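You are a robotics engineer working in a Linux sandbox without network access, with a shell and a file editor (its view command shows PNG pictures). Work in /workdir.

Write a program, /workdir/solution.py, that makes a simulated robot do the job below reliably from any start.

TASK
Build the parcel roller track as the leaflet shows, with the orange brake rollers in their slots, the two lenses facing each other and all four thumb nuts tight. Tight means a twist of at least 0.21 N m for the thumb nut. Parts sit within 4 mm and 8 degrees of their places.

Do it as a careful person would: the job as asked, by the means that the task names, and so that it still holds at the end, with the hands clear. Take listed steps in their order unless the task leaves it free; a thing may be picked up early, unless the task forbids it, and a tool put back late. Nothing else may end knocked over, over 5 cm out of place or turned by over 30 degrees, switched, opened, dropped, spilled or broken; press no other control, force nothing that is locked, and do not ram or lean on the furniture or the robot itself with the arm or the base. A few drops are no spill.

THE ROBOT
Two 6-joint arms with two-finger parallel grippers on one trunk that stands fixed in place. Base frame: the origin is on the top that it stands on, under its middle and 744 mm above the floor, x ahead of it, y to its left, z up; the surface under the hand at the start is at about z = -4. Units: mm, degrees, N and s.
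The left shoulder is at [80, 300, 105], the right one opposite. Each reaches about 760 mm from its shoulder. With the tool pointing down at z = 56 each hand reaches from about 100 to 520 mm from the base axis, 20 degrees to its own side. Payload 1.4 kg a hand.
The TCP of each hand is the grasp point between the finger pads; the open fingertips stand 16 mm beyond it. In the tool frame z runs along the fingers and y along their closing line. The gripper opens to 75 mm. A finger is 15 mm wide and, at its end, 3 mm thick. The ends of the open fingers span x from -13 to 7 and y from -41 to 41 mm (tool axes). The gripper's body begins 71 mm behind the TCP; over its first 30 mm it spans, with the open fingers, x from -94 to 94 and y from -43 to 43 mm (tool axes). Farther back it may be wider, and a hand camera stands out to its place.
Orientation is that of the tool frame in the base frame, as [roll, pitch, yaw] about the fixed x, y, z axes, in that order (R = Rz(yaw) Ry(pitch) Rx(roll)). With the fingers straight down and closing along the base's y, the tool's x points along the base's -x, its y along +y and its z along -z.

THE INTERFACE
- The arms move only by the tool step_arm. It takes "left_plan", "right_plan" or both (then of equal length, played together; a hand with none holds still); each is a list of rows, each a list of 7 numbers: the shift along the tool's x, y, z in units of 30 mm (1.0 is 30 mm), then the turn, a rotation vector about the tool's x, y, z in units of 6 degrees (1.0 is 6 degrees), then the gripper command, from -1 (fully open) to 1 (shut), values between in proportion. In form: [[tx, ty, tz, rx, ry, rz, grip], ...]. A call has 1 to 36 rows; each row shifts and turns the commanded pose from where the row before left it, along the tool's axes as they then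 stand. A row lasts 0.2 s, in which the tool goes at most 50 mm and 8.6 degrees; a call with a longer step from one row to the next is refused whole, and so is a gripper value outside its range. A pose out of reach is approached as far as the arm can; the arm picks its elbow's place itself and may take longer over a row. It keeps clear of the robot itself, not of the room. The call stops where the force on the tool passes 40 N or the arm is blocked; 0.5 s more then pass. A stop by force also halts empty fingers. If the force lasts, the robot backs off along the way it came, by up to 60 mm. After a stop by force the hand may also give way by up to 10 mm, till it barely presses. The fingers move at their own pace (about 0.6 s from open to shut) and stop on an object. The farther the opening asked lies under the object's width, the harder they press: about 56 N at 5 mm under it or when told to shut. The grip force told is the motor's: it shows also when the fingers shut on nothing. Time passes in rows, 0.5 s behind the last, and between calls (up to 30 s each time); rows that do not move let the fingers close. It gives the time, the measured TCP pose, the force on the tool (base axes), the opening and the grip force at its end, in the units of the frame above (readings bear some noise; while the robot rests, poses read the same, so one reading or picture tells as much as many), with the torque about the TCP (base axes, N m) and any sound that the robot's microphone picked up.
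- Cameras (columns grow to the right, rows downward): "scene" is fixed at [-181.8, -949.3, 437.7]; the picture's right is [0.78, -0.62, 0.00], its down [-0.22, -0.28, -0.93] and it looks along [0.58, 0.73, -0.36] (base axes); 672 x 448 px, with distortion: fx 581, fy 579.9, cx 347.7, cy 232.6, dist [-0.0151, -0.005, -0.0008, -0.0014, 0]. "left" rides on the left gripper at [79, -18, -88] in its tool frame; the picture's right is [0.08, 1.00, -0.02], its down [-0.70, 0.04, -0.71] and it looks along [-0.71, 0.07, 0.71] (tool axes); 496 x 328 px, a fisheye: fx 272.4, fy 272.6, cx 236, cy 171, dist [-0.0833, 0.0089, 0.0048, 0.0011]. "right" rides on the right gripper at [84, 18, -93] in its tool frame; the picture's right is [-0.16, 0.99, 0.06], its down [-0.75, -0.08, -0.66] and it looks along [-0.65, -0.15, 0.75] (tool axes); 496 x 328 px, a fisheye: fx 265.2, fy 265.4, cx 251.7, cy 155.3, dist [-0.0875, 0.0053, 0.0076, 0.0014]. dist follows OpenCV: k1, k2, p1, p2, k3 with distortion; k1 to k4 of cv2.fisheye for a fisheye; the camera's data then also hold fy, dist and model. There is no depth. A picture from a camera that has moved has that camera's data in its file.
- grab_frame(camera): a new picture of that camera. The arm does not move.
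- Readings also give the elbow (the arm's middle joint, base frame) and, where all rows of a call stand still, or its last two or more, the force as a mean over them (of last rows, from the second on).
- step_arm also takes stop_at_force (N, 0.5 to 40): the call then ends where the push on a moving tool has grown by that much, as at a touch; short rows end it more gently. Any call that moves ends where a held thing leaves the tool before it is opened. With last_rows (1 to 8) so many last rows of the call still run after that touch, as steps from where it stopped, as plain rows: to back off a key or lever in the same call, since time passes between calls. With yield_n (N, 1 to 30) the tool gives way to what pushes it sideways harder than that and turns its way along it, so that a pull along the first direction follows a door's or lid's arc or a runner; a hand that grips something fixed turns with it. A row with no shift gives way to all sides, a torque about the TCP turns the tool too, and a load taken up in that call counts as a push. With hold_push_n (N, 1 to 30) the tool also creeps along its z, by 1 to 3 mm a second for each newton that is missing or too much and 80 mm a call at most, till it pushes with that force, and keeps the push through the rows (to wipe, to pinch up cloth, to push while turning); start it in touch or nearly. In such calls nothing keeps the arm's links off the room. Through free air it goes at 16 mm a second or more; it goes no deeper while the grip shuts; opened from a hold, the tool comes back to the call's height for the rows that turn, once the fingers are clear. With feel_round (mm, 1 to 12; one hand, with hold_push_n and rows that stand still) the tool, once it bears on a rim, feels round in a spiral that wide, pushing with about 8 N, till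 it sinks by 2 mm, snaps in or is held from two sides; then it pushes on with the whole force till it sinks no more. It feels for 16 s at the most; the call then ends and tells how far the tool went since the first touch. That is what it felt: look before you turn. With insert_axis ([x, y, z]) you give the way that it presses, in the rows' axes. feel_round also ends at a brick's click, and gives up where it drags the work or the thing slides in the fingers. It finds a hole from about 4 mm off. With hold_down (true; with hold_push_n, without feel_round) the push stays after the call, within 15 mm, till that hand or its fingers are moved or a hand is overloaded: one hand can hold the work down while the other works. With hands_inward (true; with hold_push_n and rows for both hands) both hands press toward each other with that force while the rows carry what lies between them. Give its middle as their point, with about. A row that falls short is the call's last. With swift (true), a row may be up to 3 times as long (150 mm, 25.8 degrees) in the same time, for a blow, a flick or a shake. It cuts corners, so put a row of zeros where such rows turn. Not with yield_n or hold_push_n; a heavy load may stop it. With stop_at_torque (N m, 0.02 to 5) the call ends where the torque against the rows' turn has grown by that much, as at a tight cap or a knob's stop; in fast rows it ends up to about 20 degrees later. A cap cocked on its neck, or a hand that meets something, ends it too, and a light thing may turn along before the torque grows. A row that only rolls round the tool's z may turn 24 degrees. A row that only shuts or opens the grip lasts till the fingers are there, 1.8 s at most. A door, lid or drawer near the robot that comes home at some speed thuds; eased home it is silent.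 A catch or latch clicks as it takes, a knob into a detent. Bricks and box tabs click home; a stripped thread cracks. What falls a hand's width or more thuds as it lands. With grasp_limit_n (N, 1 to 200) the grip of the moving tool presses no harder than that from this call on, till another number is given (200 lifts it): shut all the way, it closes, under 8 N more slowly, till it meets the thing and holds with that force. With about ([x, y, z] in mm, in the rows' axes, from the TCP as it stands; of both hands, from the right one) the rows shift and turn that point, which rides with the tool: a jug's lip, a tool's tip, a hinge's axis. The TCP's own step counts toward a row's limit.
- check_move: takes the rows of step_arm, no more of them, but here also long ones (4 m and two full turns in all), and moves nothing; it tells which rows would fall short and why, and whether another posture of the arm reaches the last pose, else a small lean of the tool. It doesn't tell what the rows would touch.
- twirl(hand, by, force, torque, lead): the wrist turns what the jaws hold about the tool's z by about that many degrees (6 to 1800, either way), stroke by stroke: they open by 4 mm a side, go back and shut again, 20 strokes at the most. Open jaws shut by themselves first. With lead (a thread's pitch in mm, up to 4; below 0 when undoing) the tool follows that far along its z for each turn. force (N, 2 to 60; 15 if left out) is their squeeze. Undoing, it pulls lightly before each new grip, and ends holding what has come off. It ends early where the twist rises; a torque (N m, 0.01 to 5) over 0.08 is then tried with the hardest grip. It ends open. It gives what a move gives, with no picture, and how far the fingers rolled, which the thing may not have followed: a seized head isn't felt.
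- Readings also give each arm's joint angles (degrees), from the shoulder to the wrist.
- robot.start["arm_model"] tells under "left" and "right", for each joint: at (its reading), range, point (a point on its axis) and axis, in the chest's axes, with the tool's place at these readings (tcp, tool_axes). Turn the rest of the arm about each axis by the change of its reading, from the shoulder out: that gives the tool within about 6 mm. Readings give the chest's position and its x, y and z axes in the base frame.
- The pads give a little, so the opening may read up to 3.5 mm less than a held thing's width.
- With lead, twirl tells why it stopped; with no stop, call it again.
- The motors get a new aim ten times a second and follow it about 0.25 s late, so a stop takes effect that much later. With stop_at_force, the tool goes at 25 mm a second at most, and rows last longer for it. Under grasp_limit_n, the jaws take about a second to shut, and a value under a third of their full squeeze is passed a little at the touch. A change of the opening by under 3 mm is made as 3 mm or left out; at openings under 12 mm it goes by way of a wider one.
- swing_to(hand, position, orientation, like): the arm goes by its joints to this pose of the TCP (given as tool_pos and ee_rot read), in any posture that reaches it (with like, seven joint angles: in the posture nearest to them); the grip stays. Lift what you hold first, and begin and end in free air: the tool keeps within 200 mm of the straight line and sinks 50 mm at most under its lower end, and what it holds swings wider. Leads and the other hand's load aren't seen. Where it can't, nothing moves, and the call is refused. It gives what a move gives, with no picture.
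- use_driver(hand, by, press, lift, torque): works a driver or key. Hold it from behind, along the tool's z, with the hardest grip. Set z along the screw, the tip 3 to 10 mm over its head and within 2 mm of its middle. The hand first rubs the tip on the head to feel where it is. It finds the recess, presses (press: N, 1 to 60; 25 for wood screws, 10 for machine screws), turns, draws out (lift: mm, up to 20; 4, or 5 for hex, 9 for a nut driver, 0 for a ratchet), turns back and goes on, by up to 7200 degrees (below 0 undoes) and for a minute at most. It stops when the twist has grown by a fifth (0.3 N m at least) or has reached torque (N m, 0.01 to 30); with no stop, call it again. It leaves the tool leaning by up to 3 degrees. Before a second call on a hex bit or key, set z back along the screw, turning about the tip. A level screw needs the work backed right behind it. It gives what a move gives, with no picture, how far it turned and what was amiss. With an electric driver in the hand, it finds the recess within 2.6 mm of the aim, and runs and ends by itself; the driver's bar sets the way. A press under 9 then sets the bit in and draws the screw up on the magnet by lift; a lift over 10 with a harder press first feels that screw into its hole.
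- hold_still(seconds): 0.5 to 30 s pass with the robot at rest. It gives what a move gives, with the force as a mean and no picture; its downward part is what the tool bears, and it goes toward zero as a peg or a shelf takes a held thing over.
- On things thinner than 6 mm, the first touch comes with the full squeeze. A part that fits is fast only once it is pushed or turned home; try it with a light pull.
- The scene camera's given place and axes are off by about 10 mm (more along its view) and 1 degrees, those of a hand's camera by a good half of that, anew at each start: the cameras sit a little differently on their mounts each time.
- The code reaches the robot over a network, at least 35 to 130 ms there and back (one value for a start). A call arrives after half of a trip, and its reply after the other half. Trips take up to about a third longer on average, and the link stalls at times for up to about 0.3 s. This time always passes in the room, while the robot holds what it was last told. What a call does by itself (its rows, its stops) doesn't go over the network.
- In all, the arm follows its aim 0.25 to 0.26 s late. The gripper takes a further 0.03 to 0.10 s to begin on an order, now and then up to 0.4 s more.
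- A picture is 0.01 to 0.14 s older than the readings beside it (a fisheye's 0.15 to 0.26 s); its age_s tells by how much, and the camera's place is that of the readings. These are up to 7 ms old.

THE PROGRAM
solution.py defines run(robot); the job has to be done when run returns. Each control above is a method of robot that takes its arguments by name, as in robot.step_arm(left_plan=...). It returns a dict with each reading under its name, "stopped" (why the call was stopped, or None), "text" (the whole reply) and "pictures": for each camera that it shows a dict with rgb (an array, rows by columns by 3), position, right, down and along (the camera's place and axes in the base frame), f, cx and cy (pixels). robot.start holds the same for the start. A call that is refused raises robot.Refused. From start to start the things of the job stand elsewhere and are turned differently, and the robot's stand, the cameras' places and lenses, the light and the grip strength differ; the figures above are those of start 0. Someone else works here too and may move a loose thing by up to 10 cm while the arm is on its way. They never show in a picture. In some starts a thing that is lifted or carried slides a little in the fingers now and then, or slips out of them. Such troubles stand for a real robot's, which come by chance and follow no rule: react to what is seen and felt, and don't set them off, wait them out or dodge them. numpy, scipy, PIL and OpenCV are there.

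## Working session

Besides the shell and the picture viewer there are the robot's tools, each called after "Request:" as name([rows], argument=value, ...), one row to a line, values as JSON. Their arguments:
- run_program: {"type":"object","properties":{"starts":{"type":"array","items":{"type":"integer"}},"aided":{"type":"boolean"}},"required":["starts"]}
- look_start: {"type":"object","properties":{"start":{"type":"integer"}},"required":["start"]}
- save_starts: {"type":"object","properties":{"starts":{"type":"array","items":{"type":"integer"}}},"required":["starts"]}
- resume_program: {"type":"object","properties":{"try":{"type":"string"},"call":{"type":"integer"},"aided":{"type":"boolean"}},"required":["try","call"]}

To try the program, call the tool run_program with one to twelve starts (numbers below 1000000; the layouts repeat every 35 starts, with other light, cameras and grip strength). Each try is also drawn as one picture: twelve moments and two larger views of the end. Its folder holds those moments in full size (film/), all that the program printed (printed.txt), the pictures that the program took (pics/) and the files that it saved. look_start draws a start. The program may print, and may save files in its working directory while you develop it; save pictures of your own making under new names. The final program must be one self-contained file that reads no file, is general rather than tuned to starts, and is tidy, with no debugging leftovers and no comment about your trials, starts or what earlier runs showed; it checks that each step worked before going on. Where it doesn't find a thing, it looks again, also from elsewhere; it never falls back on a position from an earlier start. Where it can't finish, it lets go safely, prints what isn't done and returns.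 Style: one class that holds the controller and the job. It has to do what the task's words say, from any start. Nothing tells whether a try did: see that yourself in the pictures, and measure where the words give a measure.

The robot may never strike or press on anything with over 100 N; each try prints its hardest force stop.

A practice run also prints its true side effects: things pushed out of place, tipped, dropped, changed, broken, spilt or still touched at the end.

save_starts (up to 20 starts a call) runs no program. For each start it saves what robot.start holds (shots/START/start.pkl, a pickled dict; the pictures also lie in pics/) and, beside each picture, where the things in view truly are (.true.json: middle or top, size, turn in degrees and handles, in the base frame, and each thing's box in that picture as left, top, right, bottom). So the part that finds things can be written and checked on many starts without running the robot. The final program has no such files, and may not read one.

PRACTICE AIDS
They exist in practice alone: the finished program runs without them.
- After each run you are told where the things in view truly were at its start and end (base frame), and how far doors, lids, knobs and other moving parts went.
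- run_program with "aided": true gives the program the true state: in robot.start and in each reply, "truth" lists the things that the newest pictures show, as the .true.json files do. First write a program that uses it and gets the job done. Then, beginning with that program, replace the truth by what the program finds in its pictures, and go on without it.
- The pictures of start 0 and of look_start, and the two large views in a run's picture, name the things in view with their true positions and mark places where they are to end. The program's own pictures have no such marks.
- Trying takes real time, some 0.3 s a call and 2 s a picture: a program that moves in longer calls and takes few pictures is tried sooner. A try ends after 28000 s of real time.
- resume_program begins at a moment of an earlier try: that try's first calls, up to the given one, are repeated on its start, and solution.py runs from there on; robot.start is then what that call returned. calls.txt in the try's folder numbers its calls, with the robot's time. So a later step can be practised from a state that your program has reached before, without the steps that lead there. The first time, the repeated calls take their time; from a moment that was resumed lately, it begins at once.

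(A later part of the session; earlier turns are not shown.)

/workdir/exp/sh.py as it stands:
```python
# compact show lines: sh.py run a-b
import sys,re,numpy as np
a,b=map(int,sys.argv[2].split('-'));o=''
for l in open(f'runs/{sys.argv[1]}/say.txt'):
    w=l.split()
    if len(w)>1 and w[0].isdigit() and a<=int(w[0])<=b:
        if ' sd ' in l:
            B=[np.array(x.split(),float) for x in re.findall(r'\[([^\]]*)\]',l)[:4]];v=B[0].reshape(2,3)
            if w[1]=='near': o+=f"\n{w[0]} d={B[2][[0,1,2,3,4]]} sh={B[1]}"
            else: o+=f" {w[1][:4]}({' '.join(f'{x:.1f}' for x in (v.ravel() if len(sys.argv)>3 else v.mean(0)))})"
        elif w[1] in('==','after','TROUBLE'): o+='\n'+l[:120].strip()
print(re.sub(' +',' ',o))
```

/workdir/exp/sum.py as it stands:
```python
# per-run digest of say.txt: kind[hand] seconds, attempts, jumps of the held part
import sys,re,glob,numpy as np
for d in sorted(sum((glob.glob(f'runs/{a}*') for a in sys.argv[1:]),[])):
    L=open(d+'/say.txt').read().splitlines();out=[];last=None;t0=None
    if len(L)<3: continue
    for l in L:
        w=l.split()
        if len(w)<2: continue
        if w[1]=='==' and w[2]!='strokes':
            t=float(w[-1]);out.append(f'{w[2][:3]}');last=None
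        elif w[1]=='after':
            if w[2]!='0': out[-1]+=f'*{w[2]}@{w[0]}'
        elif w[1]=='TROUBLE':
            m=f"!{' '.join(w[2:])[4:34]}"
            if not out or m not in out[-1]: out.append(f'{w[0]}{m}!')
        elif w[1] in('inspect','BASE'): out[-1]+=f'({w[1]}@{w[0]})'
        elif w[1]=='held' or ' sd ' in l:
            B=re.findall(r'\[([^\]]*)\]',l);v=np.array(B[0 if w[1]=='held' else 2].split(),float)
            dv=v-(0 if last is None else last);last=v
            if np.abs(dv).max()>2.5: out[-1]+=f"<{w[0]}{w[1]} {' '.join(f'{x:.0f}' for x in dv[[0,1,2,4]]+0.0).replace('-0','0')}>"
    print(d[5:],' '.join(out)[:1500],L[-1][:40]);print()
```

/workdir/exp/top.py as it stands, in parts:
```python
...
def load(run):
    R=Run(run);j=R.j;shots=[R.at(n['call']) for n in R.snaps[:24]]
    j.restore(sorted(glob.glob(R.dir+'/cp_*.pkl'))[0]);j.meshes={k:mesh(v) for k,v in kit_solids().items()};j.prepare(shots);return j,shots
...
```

Request:
run_program(starts=[130,131,132,133,134,135,136,137,138,139])

```text
start 130: the program ran to its end; ended at 2338 s after 1215 calls; force stops 0; side effects: none; picture: runs/031_start130/film.png
truly, at the start (base frame, mm): track base middle [342.0, -30.0, 35.0], turned -90.0 degrees; slotted rail middle [478.0, 232.0, 13.0], turned -87.0 degrees; guide bar middle [547.0, 198.0, 7.0], turned -101.0 degrees; slotted rail middle [474.0, -283.0, 13.0], turned -90.0 degrees; guide bar middle [511.0, -242.0, 7.0], turned -89.0 degrees; roller middle [307.0, 428.0, 16.0], turned -108.0 degrees; roller middle [345.0, -431.0, 16.0], turned -89.0 degrees; roller middle [274.0, 325.0, 16.0], turned -108.0 degrees; roller middle [341.0, -269.0, 16.0], turned -89.0 degrees; brake roller middle [258.0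, 274.0, 16.0], turned -108.0 degrees; roller middle [344.0, -377.0, 16.0], turned -89.0 degrees; brake roller middle [291.0, 377.0, 16.0], turned -108.0 degrees; roller middle [342.0, -323.0, 16.0], turned -89.0 degrees; end stop middle [246.0, -518.0, 38.0], turned -132.0 degrees; light sensor middle [650.0, 291.0, 20.0], turned -176.0 degrees; reflector middle [140.0, 126.0, 20.0], turned 38.0 degrees
truly, at the end (base frame, mm): track base middle [342.0, -30.0, 35.0], turned -90.0 degrees; slotted rail middle [407.0, -29.0, 25.0], turned -90.0 degrees; guide bar middle [278.0, -28.0, 50.0], turned -90.0 degrees; slotted rail middle [277.0, -29.0, 25.0], turned 90.0 degrees; guide bar middle [406.0, -29.0, 50.0], turned -90.0 degrees; roller middle [342.0, 89.0, 32.0], turned -90.0 degrees; roller middle [342.0, -146.0, 32.0], turned -90.0 degrees; roller middle [342.0, 22.0, 32.0], turned -90.0 degrees; roller middle [342.0, -79.0, 32.0], turned -90.0 degrees; brake roller middle [342.0, -45.0, 32.0], turned -90.0 degrees; roller middle [340.0, -12.0, 32.0], turned -90.0 degrees; brake roller middle [341.0, -113.0, 32.0], turned -90.0 degrees; roller middle [343.0, 55.0, 32.0], turned -90.0 degrees; end stop middle [341.0, -202.0, 44.0], turned -90.0 degrees; light sensor middle [279.0, 142.0, 59.0], turned -90.0 degrees; reflector middle [408.0, 143.0, 59.0], turned -90.0 degrees
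The track is built.

start 131: the program ran to its end; ended at 2741 s after 1495 calls; force stops 0; side effects: none; picture: runs/031_start131/film.png
truly, at the start (base frame, mm): track base middle [288.0, -11.0, 36.0], turned -80.0 degrees; slotted rail middle [375.0, 225.0, 14.0], turned -82.0 degrees; guide bar middle [448.0, 215.0, 7.0], turned -79.0 degrees; slotted rail middle [427.0, -174.0, 14.0], turned -91.0 degrees; guide bar middle [496.0, -168.0, 7.0], turned -85.0 degrees; roller middle [256.0, 426.0, 17.0], turned -99.0 degrees; roller middle [304.0, -433.0, 17.0], turned -85.0 degrees; roller middle [238.0, 320.0, 17.0], turned -99.0 degrees; roller middle [289.0, -271.0, 17.0], turned -85.0 degrees; brake roller middle [229.0, 267.0, 17.0], turned -99.0 degrees; roller middle [299.0, -378.0, 17.0], turned -85.0 degrees; brake roller middle [247.0, 373.0, 17.0], turned -99.0 degrees; roller middle [294.0, -327.0, 17.0], turned -85.0 degrees; end stop middle [253.0, -490.0, 38.0], turned 99.0 degrees; light sensor middle [385.0, 537.0, 21.0], turned 21.0 degrees; reflector middle [581.0, 403.0, 21.0], turned 75.0 degrees
truly, at the end (base frame, mm): track base middle [287.0, -11.0, 36.0], turned -80.0 degrees; slotted rail middle [225.0, -23.0, 26.0], turned -80.0 degrees; guide bar middle [351.0, -1.0, 51.0], turned -80.0 degrees; slotted rail middle [351.0, -1.0, 26.0], turned 100.0 degrees; guide bar middle [225.0, -23.0, 51.0], turned 99.0 degrees; roller middle [267.0, 103.0, 33.0], turned -80.0 degrees; roller middle [283.0, 5.0, 33.0], turned -80.0 degrees; roller middle [278.0, 37.0, 33.0], turned -80.0 degrees; roller middle [273.0, 70.0, 33.0], turned -80.0 degrees; brake roller middle [302.0, -94.0, 33.0], turned 100.0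 degrees; roller middle [295.0, -61.0, 33.0], turned -80.0 degrees; brake roller middle [290.0, -28.0, 33.0], turned -80.0 degrees; roller middle [306.0, -127.0, 33.0], turned -80.0 degrees; end stop middle [316.0, -180.0, 45.0], turned 100.0 degrees; light sensor middle [196.0, 146.0, 59.0], turned -81.0 degrees; reflector middle [321.0, 168.0, 59.0], turned -80.0 degrees
Mishap: the nut doesn't go in
Mishap: the nut was set down, to be sought afresh
Mishap: no clear way for the left arm
The track is built.

start 132: the program ran to its end; ended at 1869 s after 1067 calls; force stops 0; side effects: none; picture: runs/031_start132/film.png
truly, at the start (base frame, mm): track base middle [292.0, 161.0, 31.0], turned -77.0 degrees; slotted rail middle [414.0, 392.0, 7.0], turned -84.0 degrees; guide bar middle [468.0, 360.0, 1.0], turned -80.0 degrees; slotted rail middle [473.0, -74.0, 7.0], turned -74.0 degrees; guide bar middle [525.0, -46.0, 1.0], turned -69.0 degrees; roller middle [240.0, 596.0, 10.0], turned -73.0 degrees; roller middle [354.0, -259.0, 10.0], turned -77.0 degrees; roller middle [274.0, 486.0, 10.0], turned -73.0 degrees; roller middle [316.0, -91.0, 10.0], turned -77.0 degrees; brake roller middle [290.0, 431.0, 10.0], turned -73.0 degrees; roller middle [341.0, -203.0, 10.0], turned -77.0 degrees; brake roller middle [257.0, 541.0, 10.0], turned -73.0 degrees; roller middle [329.0, -147.0, 10.0], turned -77.0 degrees; end stop middle [384.0, -348.0, 34.0], turned 95.0 degrees; light sensor middle [503.0, 605.0, 15.0], turned 21.0 degrees; reflector middle [408.0, 670.0, 15.0], turned -57.0 degrees
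truly, at the end (base frame, mm): track base middle [292.0, 161.0, 31.0], turned -77.0 degrees; slotted rail middle [358.0, 176.0, 20.0], turned 103.0 degrees; guide bar middle [468.0, 360.0, 1.0], turned -80.0 degrees; slotted rail middle [434.0, 49.0, 0.0], turned -82.0 degrees; guide bar middle [525.0, -46.0, 1.0], turned -69.0 degrees; roller middle [240.0, 596.0, 10.0], turned -73.0 degrees; roller middle [354.0, -259.0, 10.0], turned -77.0 degrees; roller middle [274.0, 486.0, 10.0], turned -73.0 degrees; roller middle [316.0, -91.0, 10.0], turned -77.0 degrees; brake roller middle [290.0, 431.0, 10.0], turned -73.0 degrees; roller middle [341.0, -203.0, 10.0], turned -77.0 degrees; brake roller middle [257.0, 541.0, 10.0], turned -73.0 degrees; roller middle [329.0, -147.0, 10.0], turned -77.0 degrees; end stop middle [384.0, -348.0, 34.0], turned 95.0 degrees; light sensor middle [503.0, 605.0, 15.0], turned 21.0 degrees; reflector middle [408.0, 670.0, 15.0], turned -57.0 degrees
Mishap: the rail isn't where it should be
Mishap: no rail is seen
Mishap: no rail is seen
Mishap: no rail is seen
Mishap: no rail is seen
Mishap: no rail is seen
Mishap: no rail is seen
Mishap: no rail is seen
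Mishap: no rail is seen
Mishap: no rail is seen
Mishap: no rail is seen
Mishap: no rail is seen
Not done: rail, roller, roller, roller, roller, roller, roller, brake, brake, bar, bar, nut, nut, nut, nut, reflector, sensor, stop

start 133: the program ran to its end; ended at 2588 s after 1310 calls; force stops 0; side effects: none; picture: runs/031_start133/film.png
truly, at the start (base frame, mm): track base middle [320.0, -7.0, 39.0], turned -99.0 degrees; slotted rail middle [486.0, 200.0, 16.0], turned -101.0 degrees; guide bar middle [538.0, 168.0, 9.0], turned -104.0 degrees; slotted rail middle [415.0, -176.0, 16.0], turned -101.0 degrees; guide bar middle [458.0, -194.0, 9.0], turned -99.0 degrees; roller middle [363.0, 449.0, 19.0], turned -88.0 degrees; roller middle [225.0, -411.0, 19.0], turned -98.0 degrees; roller middle [368.0, 334.0, 19.0], turned -88.0 degrees; roller middle [250.0, -239.0, 19.0], turned -98.0 degrees; brake roller middle [370.0, 276.0, 19.0], turned -88.0 degrees; roller middle [233.0, -354.0, 19.0], turned -98.0 degrees; brake roller middle [365.0, 391.0, 19.0], turned -88.0 degrees; roller middle [242.0, -296.0, 19.0], turned -98.0 degrees; end stop middle [255.0, -502.0, 42.0], turned 90.0 degrees; light sensor middle [414.0, 524.0, 24.0], turned 109.0 degrees; reflector middle [510.0, 418.0, 24.0], turned 81.0 degrees
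truly, at the end (base frame, mm): track base middle [320.0, -7.0, 39.0], turned -99.0 degrees; slotted rail middle [252.0, 4.0, 29.0], turned 81.0 degrees; guide bar middle [253.0, 4.0, 56.0], turned 81.0 degrees; slotted rail middle [388.0, -17.0, 29.0], turned -99.0 degrees; guide bar middle [389.0, -19.0, 56.0], turned -99.0 degrees; roller middle [324.0, 11.0, 37.0], turned -99.0 degrees; roller middle [330.0, 47.0, 37.0], turned -99.0 degrees; roller middle [301.0, -131.0, 37.0], turned -99.0 degrees; brake roller middle [316.0, -24.0, 37.0], turned -99.0 degrees; brake roller middle [308.0, -95.0, 37.0], turned -99.0 degrees; roller middle [314.0, -59.0, 37.0], turned -99.0 degrees; end stop middle [291.0, -190.0, 49.0], turned 81.0 degrees; light sensor middle [281.0, 185.0, 65.0], turned -99.0 degrees; thumb nut middle [277.0, 157.0, 74.0], turned -125.0 degrees; thumb nut middle [228.0, -150.0, 74.0], turned -118.0 degrees; thumb nut middle [364.0, -171.0, 74.0], turned -120.0 degrees
The track is built.

start 134: the program ran to its end; ended at 2631 s after 1269 calls; force stops 0; side effects: none; picture: runs/031_start134/film.png
truly, at the start (base frame, mm): track base middle [338.0, -48.0, 35.0], turned -82.0 degrees; slotted rail middle [430.0, 198.0, 10.0], turned -68.0 degrees; guide bar middle [522.0, 158.0, 3.0], turned -84.0 degrees; slotted rail middle [508.0, -209.0, 10.0], turned -80.0 degrees; guide bar middle [598.0, -229.0, 3.0], turned -81.0 degrees; roller middle [244.0, 379.0, 13.0], turned -79.0 degrees; roller middle [420.0, -471.0, 13.0], turned -80.0 degrees; roller middle [267.0, 261.0, 13.0], turned -79.0 degrees; roller middle [389.0, -292.0, 13.0], turned -80.0 degrees; brake roller middle [278.0, 199.0, 13.0],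 turned -79.0 degrees; roller middle [410.0, -411.0, 13.0], turned -80.0 degrees; brake roller middle [255.0, 320.0, 13.0], turned -79.0 degrees; roller middle [399.0, -352.0, 13.0], turned -80.0 degrees; end stop middle [437.0, -537.0, 38.0], turned 93.0 degrees; light sensor middle [476.0, 378.0, 19.0], turned 12.0 degrees; reflector middle [568.0, 377.0, 19.0], turned 60.0 degrees
truly, at the end (base frame, mm): track base middle [338.0, -48.0, 35.0], turned -82.0 degrees; slotted rail middle [266.0, -59.0, 24.0], turned -82.0 degrees; guide bar middle [409.0, -39.0, 52.0], turned -82.0 degrees; slotted rail middle [409.0, -39.0, 24.0], turned -82.0 degrees; guide bar middle [266.0, -59.0, 52.0], turned -82.0 degrees; roller middle [329.0, 7.0, 32.0], turned -82.0 degrees; roller middle [345.0, -104.0, 32.0], turned -82.0 degrees; roller middle [321.0, 81.0, 32.0], turned -82.0 degrees; roller middle [326.0, 44.0, 32.0], turned -82.0 degrees; brake roller middle [339.0, -67.0, 32.0], turned -82.0 degrees; roller middle [336.0, -30.0, 32.0], turned -82.0 degrees; brake roller middle [352.0, -142.0, 32.0], turned 98.0 degrees; roller middle [357.0, -179.0, 32.0], turned -82.0 degrees; end stop middle [365.0, -240.0, 45.0], turned 98.0 degrees; light sensor middle [240.0, 133.0, 61.0], turned -82.0 degrees; reflector middle [382.0, 153.0, 61.0], turned -82.0 degrees
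The track is built.

start 135: the program ran to its end; ended at 3216 s after 1759 calls; force stops 0; side effects: none; picture: runs/031_start135/film.png
truly, at the start (base frame, mm): track base middle [283.0, 186.0, 35.0], turned -87.0 degrees; slotted rail middle [404.0, 405.0, 10.0], turned -81.0 degrees; guide bar middle [482.0, 403.0, 3.0], turned -95.0 degrees; slotted rail middle [427.0, 35.0, 10.0], turned -92.0 degrees; guide bar middle [487.0, -58.0, 3.0], turned -92.0 degrees; roller middle [138.0, 625.0, 14.0], turned -92.0 degrees; roller middle [307.0, -245.0, 14.0], turned -87.0 degrees; roller middle [134.0, 504.0, 14.0], turned -92.0 degrees; roller middle [297.0, -63.0, 14.0], turned -87.0 degrees; brake roller middle [132.0, 443.0, 14.0], turned -92.0 degrees; roller middle [304.0, -184.0, 14.0], turned -87.0 degrees; brake roller middle [136.0, 565.0, 14.0], turned -92.0 degrees; roller middle [300.0, -124.0, 14.0], turned -87.0 degrees; end stop middle [328.0, -319.0, 38.0], turned 103.0 degrees; light sensor middle [418.0, 662.0, 19.0], turned 65.0 degrees; reflector middle [352.0, 604.0, 19.0], turned 132.0 degrees
truly, at the end (base frame, mm): track base middle [282.0, 186.0, 35.0], turned -87.0 degrees; slotted rail middle [354.0, 190.0, 24.0], turned 93.0 degrees; guide bar middle [211.0, 182.0, 52.0], turned 93.0 degrees; slotted rail middle [210.0, 181.0, 24.0], turned -87.0 degrees; guide bar middle [354.0, 190.0, 52.0], turned -87.0 degrees; roller middle [277.0, 279.0, 32.0], turned -87.0 degrees; roller middle [291.0, 54.0, 32.0], turned -87.0 degrees; roller middle [278.0, 242.0, 32.0], turned -87.0 degrees; roller middle [282.0, 205.0, 32.0], turned -87.0 degrees; brake roller middle [285.0, 167.0, 32.0], turned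 -87.0 degrees; roller middle [286.0, 130.0, 32.0], turned -87.0 degrees; brake roller middle [290.0, 92.0, 32.0], turned -87.0 degrees; roller middle [275.0, 317.0, 32.0], turned -87.0 degrees; end stop middle [294.0, -8.0, 45.0], turned 94.0 degrees; light sensor middle [200.0, 374.0, 62.0], turned -87.0 degrees; reflector middle [344.0, 383.0, 62.0], turned -88.0 degrees
Mishap: the bar doesn't go in
Mishap: the bar was set down, to be sought afresh
Mishap: the bar doesn't go in
Mishap: the bar was set down, to be sought afresh
The track is built.

start 136: the program ran to its end; ended at 2808 s after 1482 calls; force stops 0; side effects: none; picture: runs/031_start136/film.png
truly, at the start (base frame, mm): track base middle [300.0, 91.0, 28.0], turned -94.0 degrees; slotted rail middle [483.0, 322.0, 7.0], turned -91.0 degrees; guide bar middle [538.0, 316.0, 0.0], turned -93.0 degrees; slotted rail middle [444.0, -139.0, 7.0], turned 87.0 degrees; guide bar middle [509.0, -85.0, 0.0], turned -100.0 degrees; roller middle [325.0, 499.0, 9.0], turned -107.0 degrees; roller middle [323.0, -312.0, 9.0], turned -97.0 degrees; roller middle [294.0, 395.0, 9.0], turned -107.0 degrees; roller middle [341.0, -150.0, 9.0], turned -96.0 degrees; brake roller middle [278.0, 343.0, 9.0], turned -107.0 degrees; roller middle [329.0, -258.0, 9.0], turned -97.0 degrees; brake roller middle [309.0, 447.0, 9.0], turned -107.0 degrees; roller middle [335.0, -204.0, 9.0], turned -97.0 degrees; end stop middle [221.0, -367.0, 31.0], turned 111.0 degrees; light sensor middle [283.0, 585.0, 14.0], turned -158.0 degrees; reflector middle [62.0, 542.0, 14.0], turned -176.0 degrees
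truly, at the end (base frame, mm): track base middle [299.0, 91.0, 28.0], turned -94.0 degrees; slotted rail middle [364.0, 86.0, 19.0], turned -94.0 degrees; guide bar middle [235.0, 96.0, 44.0], turned -94.0 degrees; slotted rail middle [235.0, 95.0, 19.0], turned 86.0 degrees; guide bar middle [364.0, 85.0, 44.0], turned -94.0 degrees; roller middle [308.0, 208.0, 26.0], turned -94.0 degrees; roller middle [298.0, 41.0, 26.0], turned -94.0 degrees; roller middle [304.0, 140.0, 26.0], turned -94.0 degrees; roller middle [300.0, 107.0, 26.0], turned -94.0 degrees; brake roller middle [296.0, 7.0, 26.0], turned -94.0 degrees; roller middle [304.0, 174.0, 26.0], turned 86.0 degrees; brake roller middle [300.0, 74.0, 26.0], turned -94.0 degrees; roller middle [294.0, -27.0, 26.0], turned -94.0 degrees; end stop middle [287.0, -82.0, 38.0], turned 86.0 degrees; light sensor middle [247.0, 267.0, 52.0], turned -94.0 degrees; reflector middle [376.0, 258.0, 52.0], turned -94.0 degrees
Mishap: the rail isn't where it should be
Mishap: the stop isn't where it should be
The track is built.

start 137: the program ran to its end; ended at 2474 s after 1226 calls; force stops 0; side effects: none; picture: runs/031_start137/film.png
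truly, at the start (base frame, mm): track base middle [291.0, -24.0, 32.0], turned -80.0 degrees; slotted rail middle [431.0, 228.0, 10.0], turned -84.0 degrees; guide bar middle [479.0, 203.0, 3.0], turned -80.0 degrees; slotted rail middle [453.0, -161.0, 10.0], turned -81.0 degrees; guide bar middle [537.0, -202.0, 3.0], turned -69.0 degrees; roller middle [268.0, 397.0, 12.0], turned -75.0 degrees; roller middle [313.0, -456.0, 12.0], turned -90.0 degrees; roller middle [296.0, 291.0, 12.0], turned -75.0 degrees; roller middle [314.0, -291.0, 12.0], turned -90.0 degrees; brake roller middle [310.0, 238.0, 12.0], turned -75.0 degrees; roller middle [313.0, -401.0, 12.0], turned -90.0 degrees; brake roller middle [282.0, 344.0, 12.0], turned -75.0 degrees; roller middle [314.0, -344.0, 12.0], turned -90.0 degrees; end stop middle [382.0, -527.0, 35.0], turned 85.0 degrees; light sensor middle [145.0, 437.0, 17.0], turned 21.0 degrees; reflector middle [152.0, 337.0, 17.0], turned 169.0 degrees
truly, at the end (base frame, mm): track base middle [291.0, -25.0, 32.0], turned -80.0 degrees; slotted rail middle [226.0, -35.0, 22.0], turned -80.0 degrees; guide bar middle [356.0, -15.0, 47.0], turned -80.0 degrees; slotted rail middle [356.0, -14.0, 22.0], turned -81.0 degrees; guide bar middle [226.0, -36.0, 47.0], turned -81.0 degrees; roller middle [269.0, 93.0, 29.0], turned -80.0 degrees; roller middle [297.0, -75.0, 29.0], turned -80.0 degrees; roller middle [282.0, 26.0, 29.0], turned -80.0 degrees; roller middle [278.0, 60.0, 29.0], turned -80.0 degrees; brake roller middle [296.0, -41.0, 29.0], turned -80.0 degrees; roller middle [311.0, -143.0, 29.0], turned -80.0 degrees; brake roller middle [303.0, -109.0, 29.0], turned 100.0 degrees; roller middle [288.0, -7.0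, 29.0], turned -81.0 degrees; end stop middle [320.0, -198.0, 41.0], turned 100.0 degrees; thumb nut middle [202.0, 110.0, 64.0], turned 20.0 degrees; thumb nut middle [251.0, -181.0, 64.0], turned 26.0 degrees
The track is built.

start 138: the program ran to its end; ended at 2498 s after 1240 calls; force stops 0; side effects: none; picture: runs/031_start138/film.png
truly, at the start (base frame, mm): track base middle [265.0, -25.0, 42.0], turned -100.0 degrees; slotted rail middle [423.0, 119.0, 17.0], turned -98.0 degrees; guide bar middle [476.0, 202.0, 10.0], turned -96.0 degrees; slotted rail middle [366.0, -287.0, 17.0], turned -106.0 degrees; guide bar middle [447.0, -255.0, 10.0], turned -91.0 degrees; roller middle [302.0, 413.0, 20.0], turned -90.0 degrees; roller middle [194.0, -460.0, 20.0], turned -99.0 degrees; roller middle [302.0, 292.0, 20.0], turned -90.0 degrees; roller middle [222.0, -280.0, 20.0], turned -99.0 degrees; brake roller middle [302.0, 231.0, 20.0], turned -90.0 degrees; roller middle [203.0, -400.0, 20.0], turned -99.0 degrees; brake roller middle [302.0, 353.0, 20.0], turned -90.0 degrees; roller middle [213.0, -340.0, 20.0], turned -99.0 degrees; end stop middle [155.0, -553.0, 45.0], turned 102.0 degrees; light sensor middle [532.0, 310.0, 26.0], turned -67.0 degrees; reflector middle [178.0, 377.0, 26.0], turned 112.0 degrees
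truly, at the end (base frame, mm): track base middle [265.0, -25.0, 42.0], turned -100.0 degrees; slotted rail middle [193.0, -13.0, 31.0], turned -100.0 degrees; guide bar middle [193.0, -12.0, 59.0], turned 80.0 degrees; slotted rail middle [336.0, -38.0, 31.0], turned -100.0 degrees; guide bar middle [336.0, -38.0, 59.0], turned -100.0 degrees; roller middle [282.0, 67.0, 39.0], turned -100.0 degrees; roller middle [242.0, -156.0, 39.0], turned -100.0 degrees; roller middle [288.0, 104.0, 39.0], turned -100.0 degrees; roller middle [268.0, -7.0, 39.0], turned -100.0 degrees; brake roller middle [263.0, -44.0, 39.0], turned -100.0 degrees; roller middle [275.0, 30.0, 39.0], turned -100.0 degrees; brake roller middle [246.0, -117.0, 39.0], turned -100.0 degrees; roller middle [254.0, -81.0, 39.0], turned -100.0 degrees; end stop middle [231.0, -217.0, 52.0], turned -100.0 degrees; light sensor middle [227.0, 179.0, 69.0], turned -100.0 degrees; reflector middle [369.0, 153.0, 69.0], turned -99.0 degrees
Mishap: the nut isn't where it should be
The track is built.

start 139: the program ran to its end; ended at 2616 s after 1302 calls; force stops 0; side effects: none; picture: runs/031_start139/film.png
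truly, at the start (base frame, mm): track base middle [249.0, -4.0, 35.0], turned -87.0 degrees; slotted rail middle [413.0, 227.0, 13.0], turned -82.0 degrees; guide bar middle [504.0, 201.0, 7.0], turned -101.0 degrees; slotted rail middle [481.0, -194.0, 13.0], turned -75.0 degrees; guide bar middle [527.0, -166.0, 7.0], turned -80.0 degrees; roller middle [218.0, 469.0, 16.0], turned -60.0 degrees; roller middle [354.0, -384.0, 16.0], turned -90.0 degrees; roller middle [271.0, 375.0, 16.0], turned -60.0 degrees; roller middle [355.0, -222.0, 16.0], turned -90.0 degrees; brake roller middle [298.0, 328.0, 16.0], turned -60.0 degrees; roller middle [355.0, -330.0, 16.0], turned -90.0 degrees; brake roller middle [244.0, 422.0, 16.0], turned -60.0 degrees; roller middle [355.0, -276.0, 16.0], turned -90.0 degrees; end stop middle [185.0, -341.0, 38.0], turned 96.0 degrees; reflector middle [497.0, 455.0, 21.0], turned 91.0 degrees; thumb nut middle [391.0, 430.0, 5.0], turned 68.0 degrees
truly, at the end (base frame, mm): track base middle [249.0, -4.0, 35.0], turned -87.0 degrees; slotted rail middle [184.0, -8.0, 25.0], turned -87.0 degrees; guide bar middle [313.0, -1.0, 50.0], turned -87.0 degrees; slotted rail middle [313.0, -1.0, 25.0], turned -87.0 degrees; guide bar middle [184.0, -8.0, 50.0], turned 93.0 degrees; roller middle [248.0, 45.0, 32.0], turned -87.0 degrees; roller middle [252.0, -54.0, 32.0], turned -87.0 degrees; roller middle [243.0, 113.0, 32.0], turned -87.0 degrees; roller middle [245.0, 80.0, 32.0], turned -87.0 degrees; brake roller middle [250.0, -21.0, 32.0], turned -87.0 degrees; roller middle [256.0, -122.0, 32.0], turned -87.0 degrees; brake roller middle [251.0, -88.0, 32.0], turned -87.0 degrees; roller middle [246.0, 13.0, 32.0],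 turned -87.0 degrees; end stop middle [258.0, -177.0, 44.0], turned 93.0 degrees; light sensor middle [176.0, 165.0, 59.0], turned -87.0 degrees; reflector middle [304.0, 172.0, 59.0], turned -87.0 degrees
The track is built.
```

```bash
cd /workdir; python3 exp/sum.py 031; grep -v calib runs/031_start132/say.txt | sed -n 14,44p | cut -c1-190
```

```text
031_start130 rai rai rol rol rol rol rol rol bra bra*1@466 bar bar nut*1@603 nut nut nut ref(inspect@1114) sen sen(inspect@1166) sto<1180held 4 0 1 -1>(inspect@1211) 1215 real 3820.38 cpu 180.41

031_start131 rai rai rol rol rol rol rol rol bra bra bar<450held 0 -2 0 -1> bar nut 672!nut doesn't go in! 684!nut was set down, to be sought! nut nut*5@911 911!lear way for the left arm! nut nut*5@1231 ref<1372held 0 4 0 0> ref(inspect@1416) sen(inspect@1449) sto<1465hover 2 0 -6 -3>(inspect@1489) 1495 real 4554.06 cpu 227.2

031_start132 rai rai<172held 3 0 0 0> 174!rail isn't where it should be! 267!ail is seen! 1067 real 1904.2 cpu 188.86

031_start133 rai rai rol rol rol rol rol*1@362 rol bra bra bar bar<506held 0 1 0 0>*3@605 nut nut nut nut*3@1086 ref<1216held 0 3 0 1>(inspect@1236) sen(inspect@1267) sto(inspect@1306) 1310 real 4371.58 cpu 203.03

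031_start134 rai rai rol rol rol rol rol rol bra bra bar bar nut nut nut nut ref(inspect@1192) sen(inspect@1223) sto<1242watch2 -3 0 0 1>(inspect@1265) 1269 real 4209.71 cpu 182.65

031_start135 rai*1@182 rai rol rol rol<305hover -2 0 4 -1> rol rol<363held 3 0 0 1> rol bra bra bar<480held 0 2 -1 -1> 645!bar doesn't go in! 657!bar was set down, to be sought! bar<679held 0 2 -5 0><682hover 0 0 3 1><687watch2 1 -1 4 -1> 843!bar doesn't go in! 855!bar was set down, to be sought! bar bar*2@996 nut*2@1060 nut nut nut ref<1639held 1 -3 1 -1>(inspect@1659) sen sen(inspect@1713) sto(inspect@1753) 1759 real 4874.73 cpu 245.99

031_start136 rai rai 168!rail isn't where it should be! rai<210sunk57 0 0 -3 0> rol rol rol rol rol rol bra bra bar bar nut nut nut*4@952 nut ref(inspect@1383) sen(inspect@1416) sto 1427!stop isn't where it should be! sto(inspect@1478) 1482 real 4592.49 cpu 208.04

031_start137 rai rai*1@219 rol rol rol rol rol rol bra bra bar bar<521watch2 4 0 1 0> nut nut*3@737 nut nut ref<1096held 0 4 -1 0>(inspect@1116) sen*2@1180(inspect@1183) sto(inspect@1220) 1226 real 3998.85 cpu 190.64

031_start138 rai rai rol rol rol rol rol rol bra<372held 0 0 -3 -1> bra bar bar nut nut*3@714 nut 825!nut isn't where it should be! nut<850hover 1 0 -4 -3>*1@875 nut ref(inspect@1157) sen<1171held 0 -3 0 0>(inspect@1192) sto(inspect@1235) 1240 real 3937.33 cpu 198.06

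031_start139 rai rai rol rol rol rol rol rol bra bra bar<448hover -1 1 -3 2> bar<487watch2 -3 0 1 -1>*1@520 nut*2@580 nut nut nut ref(inspect@1219) sen(inspect@1258) sto(inspect@1298) 1302 real 4093.8 cpu 191.53

118 leaflet [ 689.34 -606.84    8.94  390.83] 0.26198456
118 == rail left 2.54 [ 0.  0. -1.] [-0.    0.   20.66] [413.87 388.08] to [ 0. 69.] True t 232.2
124 at grip 0.72 [ 0.07  0.88 -0.94  0.06  0.12  0.09]
125 width 17.6 17.64
127 held 0.71 [ 0.03 -0.06  0.12  0.12 -0.17  0.1 ]
131 hover [-0.4  0.7 96.9 -0.3  0.7 99.4] sd 0.8 sh [0.57 0.68] [-0.1 -0.1  0.   0.1 -0.2  0.1] [-0.  0. -0.] [0.6, 0.3, -3.3]
133 near [-2.3  0.1 76.2 -1.8  0.2 75.9] sd 0.8 sh [0.6 0.7] [-0.  -0.1  0.1  0.1 -0.2  0.1] [-0.  0. -0.] [-0.5, 0.1, -2.9]
136 watch2 [-2.  -0.2 77.  -1.9 -0.1 75.3] sd 0.6 sh [0.63 0.57] [ 0.1 -0.2  0.1  0.2  0.   0.1] [-0.1  0.  -0.2] [-0.7, 0.6, -2.1]
144 set [ 0.2 -0.4 71.7  0.5 -0.3 69.6] sd 0.8 sh [0.57 0.55] [ 0.1 -0.2  0.1  0.2 -0.2  0.1] [-0.2  0.  -0.1] [0.4, -0.5, -2.7]
145 in [-0.3 -0.1 69.7 -0.1 -0.  65.1] sd 0.8 sh [0.57 0.55] [ 0.1 -0.2  0.1  0.2 -0.2  0.1] [-0.2  0.  -0.1] [-0.3, -0.3, -2.8]
148 sunk61 [ 0.2 -0.6 60.7 -0.7 -0.8 62.1] sd 0.5 sh [0.64 0.54] [ 0.2 -0.2  0.1  0.2 -0.2  0.1] [-0.3  0.1 -0. ] [1.1, -0.5, -2.0]
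151 sunk52 [-0.3  0.9 51.7  0.   1.  50.3] sd 0.5 sh [0.73 0.53] [ 0.2 -0.2  0.   0.3 -0.2  0.1] [-0.3  0.1 -0. ] [0.6, 0.2, -2.4]
154 down [ 0.6  1.4  3.6 -0.1  1.2  1.9] sd 0.6 sh [0.76 0.75] [ 0.5 -0.2  0.2  0.4 -0.2  0.2] [-0.6  0.1  0. ] [-1.2, 0.0, 0.9]
157 down [ 0.2  0.   1.7 -0.7 -0.2  0.7] sd 0.5 sh [0.74 0.74] [ 0.4 -0.2  0.1  0.4 -0.2  0.2] [-0.7  0.2  0. ] [0.8, -1.9, 1.2]
160 after 0 0.78 [ 0.12 -0.23  1.07  0.    0.1  -0.08] base [  3.84 -11.6    0.     0.     0.     2.19]
160 == rail right 3.72 [ 0.21  0.   -0.98] [-0.83  0.   20.62] [472.36 -73.86] to [  0. -69.] True t 307.7
169 at grip 0.73 [-0.51  0.64 -0.84 -0.51 -0.63  0.99]
170 width 17.6 17.69
172 held 0.69 [ 3.12 -0.34  0.36 -0.6  -0.08 -0.68]
173 EXTRA step_arm {'stopped': 'stopped in row 9 (right hand): the held thing left the tool; the commanded pose is now the measured one'}
174 TROUBLE the rail isn't where it should be
185 find rail [0.03 0.01]
267 find rail [0.01 0.01]
267 TROUBLE no rail is seen
347 find rail [0.05 0.02]
347 TROUBLE no rail is seen
427 find rail [0.06 0.01]
427 TROUBLE no rail is seen
507 find rail [0.04 0.  ]
507 TROUBLE no rail is seen
587 find rail [0.03 0.02]
```

```bash
cd /workdir; python3 - <<'E'
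import pickle,numpy as np
r=pickle.load(open('runs/031_start132/rec.pkl','rb'))
for i in (169,170,172,173):
    n,k,x=r['log'][i];print(i+1,n,len(k.get('right_plan',[])),x['t'],x['right_tool_pos'],x['right_ee_rot'],x['right_width'],x['right_grasp_force'],x['right_ft_force'])
print(r['log'][172][2]['text'][:300],'...',r['log'][172][2]['text'][-300:])
E
OMP_NUM_THREADS=1 python3 exp/ov.py 031_start132 3 0.9 172 179 185
```

```text
170 step_arm 6 331.9 [473.0, -69.2, 15.5] [-177.1, 14.3, -74.6] 17.6 50.5 [-0.6, -0.7, 0.6]
171 step_arm 13 335.1 [473.3, -69.6, 66.9] [-176.9, 14.3, -74.5] 17.6 50.9 [0.1, -0.3, -2.2]
173 step_arm 18 338.1 [352.2, 103.2, 154.5] [-168.8, 22.6, -70.2] 0.0 39.5 [1.0, 0.5, -1.1]
174 swing_to 0 338.9 [351.6, 103.6, 153.5] [-169.0, 22.6, -70.4] 0.0 39.7 [-0.4, -0.1, -0.3]
t: 338.1
left_tool_pos: [238.5, 351.8, 396.6]
left_ee_rot: [177.8, 62.2, -166.4]
left_ft_force: [-1.2, 1.1, -0.8]
left_torque: [0.03, -0.01, -0.01]
left_width: 25.5
left_grasp_force: 0.0
left_joint angles: [-15.4, -33.5, 0.0, 75.5, 75.8, 90.7, -0.8]
left_elbow: [-60.8, 267.0, 325.2]
right_tool_pos:  ... ight_elbow: [174.0, -142.9, 304.1]
right joints allow a turn about the tool's z of: [170.0, -60.0]
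chest position: [0.1, 0.1, 105.1]
chest axes: [[1.0, 0.0, 0.0], [0.0, 1.0, 0.0], [0.0, 0.0, 1.0]]
stopped in row 9 (right hand): the held thing left the tool; the commanded pose is now the measured one
```

View /workdir/tmp/a.png

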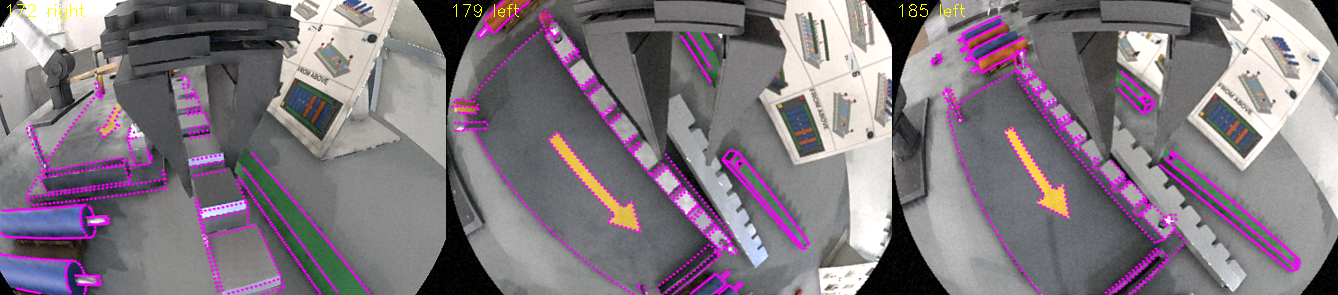

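```bash
cd /workdir; python3 exp/sh.py 031_start135 470-560 | cut -c1-150 | head -48; grep -E "== bar" runs/031_start135/say.txt
```

```text
 hove(1.6 5.3 68.5)
486 d=[-0. 2.6 -1.3 4.4 0.2] sh=[0.71 0.5 ] watc(1.1 -2.9 47.0) set(0.1 -0.4 40.9) in(-0.1 -0.1 35.8) sunk(-0.2 -0.7 36.1) sunk(-0.2 -0.9 36.2)
505 d=[ 3.1 2.8 0.3 4.4 -0.1] sh=[0.81 0.53] set(0.0 0.5 41.2) in(-0.6 0.9 36.2) sunk(-0.8 -0.8 35.9) sunk(-0.8 -0.9 36.0)
519 d=[ 3.1 2.9 -0. 4.4 0. ] sh=[0.81 0.62] watc(-0.5 1.9 43.9) set(0.6 -0.2 41.5) in(-0.1 0.9 35.2) sunk(-0.2 1.1 35.4) sunk(-0.2 1.5 35.4)
539 d=[ 2.1 2.9 -0.3 4.3 -0.3] sh=[0.85 0.44] set(-0.3 0.5 42.2) in(-1.6 1.4 35.8) sunk(-1.1 3.0 35.5) sunk(-1.0 1.9 35.5)
557 d=[ 1.6 3. -0.4 3.9 -0.4] sh=[0.91 0.61]
469 == bar left 2.31 [ 0.  0. -1.] [-0.    0.   23.57] [481.43 399.77] to [ 0. 69.] True t 826.4
668 == bar left 2.87 [-0.21  0.   -0.98] [ 2.08  0.   23.35] [441.87 134.47] to [ 0. 69.] True t 1080.4
866 == bar left 2.59 [-0.1   0.   -0.99] [ 1.05  0.   23.51] [451.18 300.21] to [  0. -69.] True t 1337.7
907 == bar right 6.32 [ 0.59  0.   -0.81] [-5.88  0.   21.67] [489.71 -59.67] to [ 0. 69.] True t 1405.1
```

```bash
cd /workdir; awk '$1>=475 && $1<=503' runs/031_start135/say.txt | cut -c1-170; OMP_NUM_THREADS=1 python3 exp/ov.py 031_start135 2 1.5 480 499-504
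```

```text
477 at grip 0.5 [-0.02 -0.12 -0.31 -2.09 -0.34 -0.39]
478 width 18.1 18.79
480 held 0.99 [ 0.27  2.15 -1.4   2.54 -1.01 -0.34]
484 hover [-1.1  5.1 71.1  4.3  5.5 66. ] sd 1.3 sh [0.68 0.6 ] [ 0.1  2.4 -0.9  4.1 -0.2 -0. ] [ 0.  -0.3  0. ] [-1.2, 0.6, -1.4]
486 near [ 0.5 -1.  46.4  0.9 -1.  44.5] sd 1.3 sh [0.71 0.5 ] [-0.   2.6 -1.3  4.4  0.2 -0. ] [ 0.  -0.5  0. ] [0.1, -0.2, -2.2]
489 watch2 [ 1.1 -2.9 47.   1.1 -2.9 47. ] sd 0.8 sh [0.69 0.39] [ 1.8  2.5  0.1  4.1 -0.1 -0.1] [ 0. -1. -0.] [0.7, 0.1, -1.3]
496 set [-0.  -0.4 41.9  0.1 -0.4 39.9] sd 1.0 sh [0.67 0.39] [ 2.6  2.6  0.3  4.1  0.1 -0. ] [ 0.  -1.4  0. ] [-0.6, 0.2, -1.5]
497 in [ 0.  -0.1 36.2 -0.1 -0.1 35.4] sd 1.1 sh [0.67 0.39] [ 2.6  2.6  0.3  4.1  0.1 -0. ] [ 0.  -1.4  0. ] [-1.0, 0.4, 0.2]
500 sunk30 [-0.3 -0.7 36.  -0.2 -0.7 36.2] sd 0.6 sh [0.68 0.39] [ 2.8  2.6  0.4  4.2 -0.  -0. ] [ 0.  -1.6 -0.1] [1.1, -2.8, 5.4]
503 sunk30 [-0.3 -1.  36.2 -0.2 -0.9 36.2] sd 0.6 sh [0.69 0.38] [ 3.1  2.7  0.5  4.4 -0.  -0. ] [ 0.  -1.8 -0. ] [0.0, -1.6, 3.4]
```

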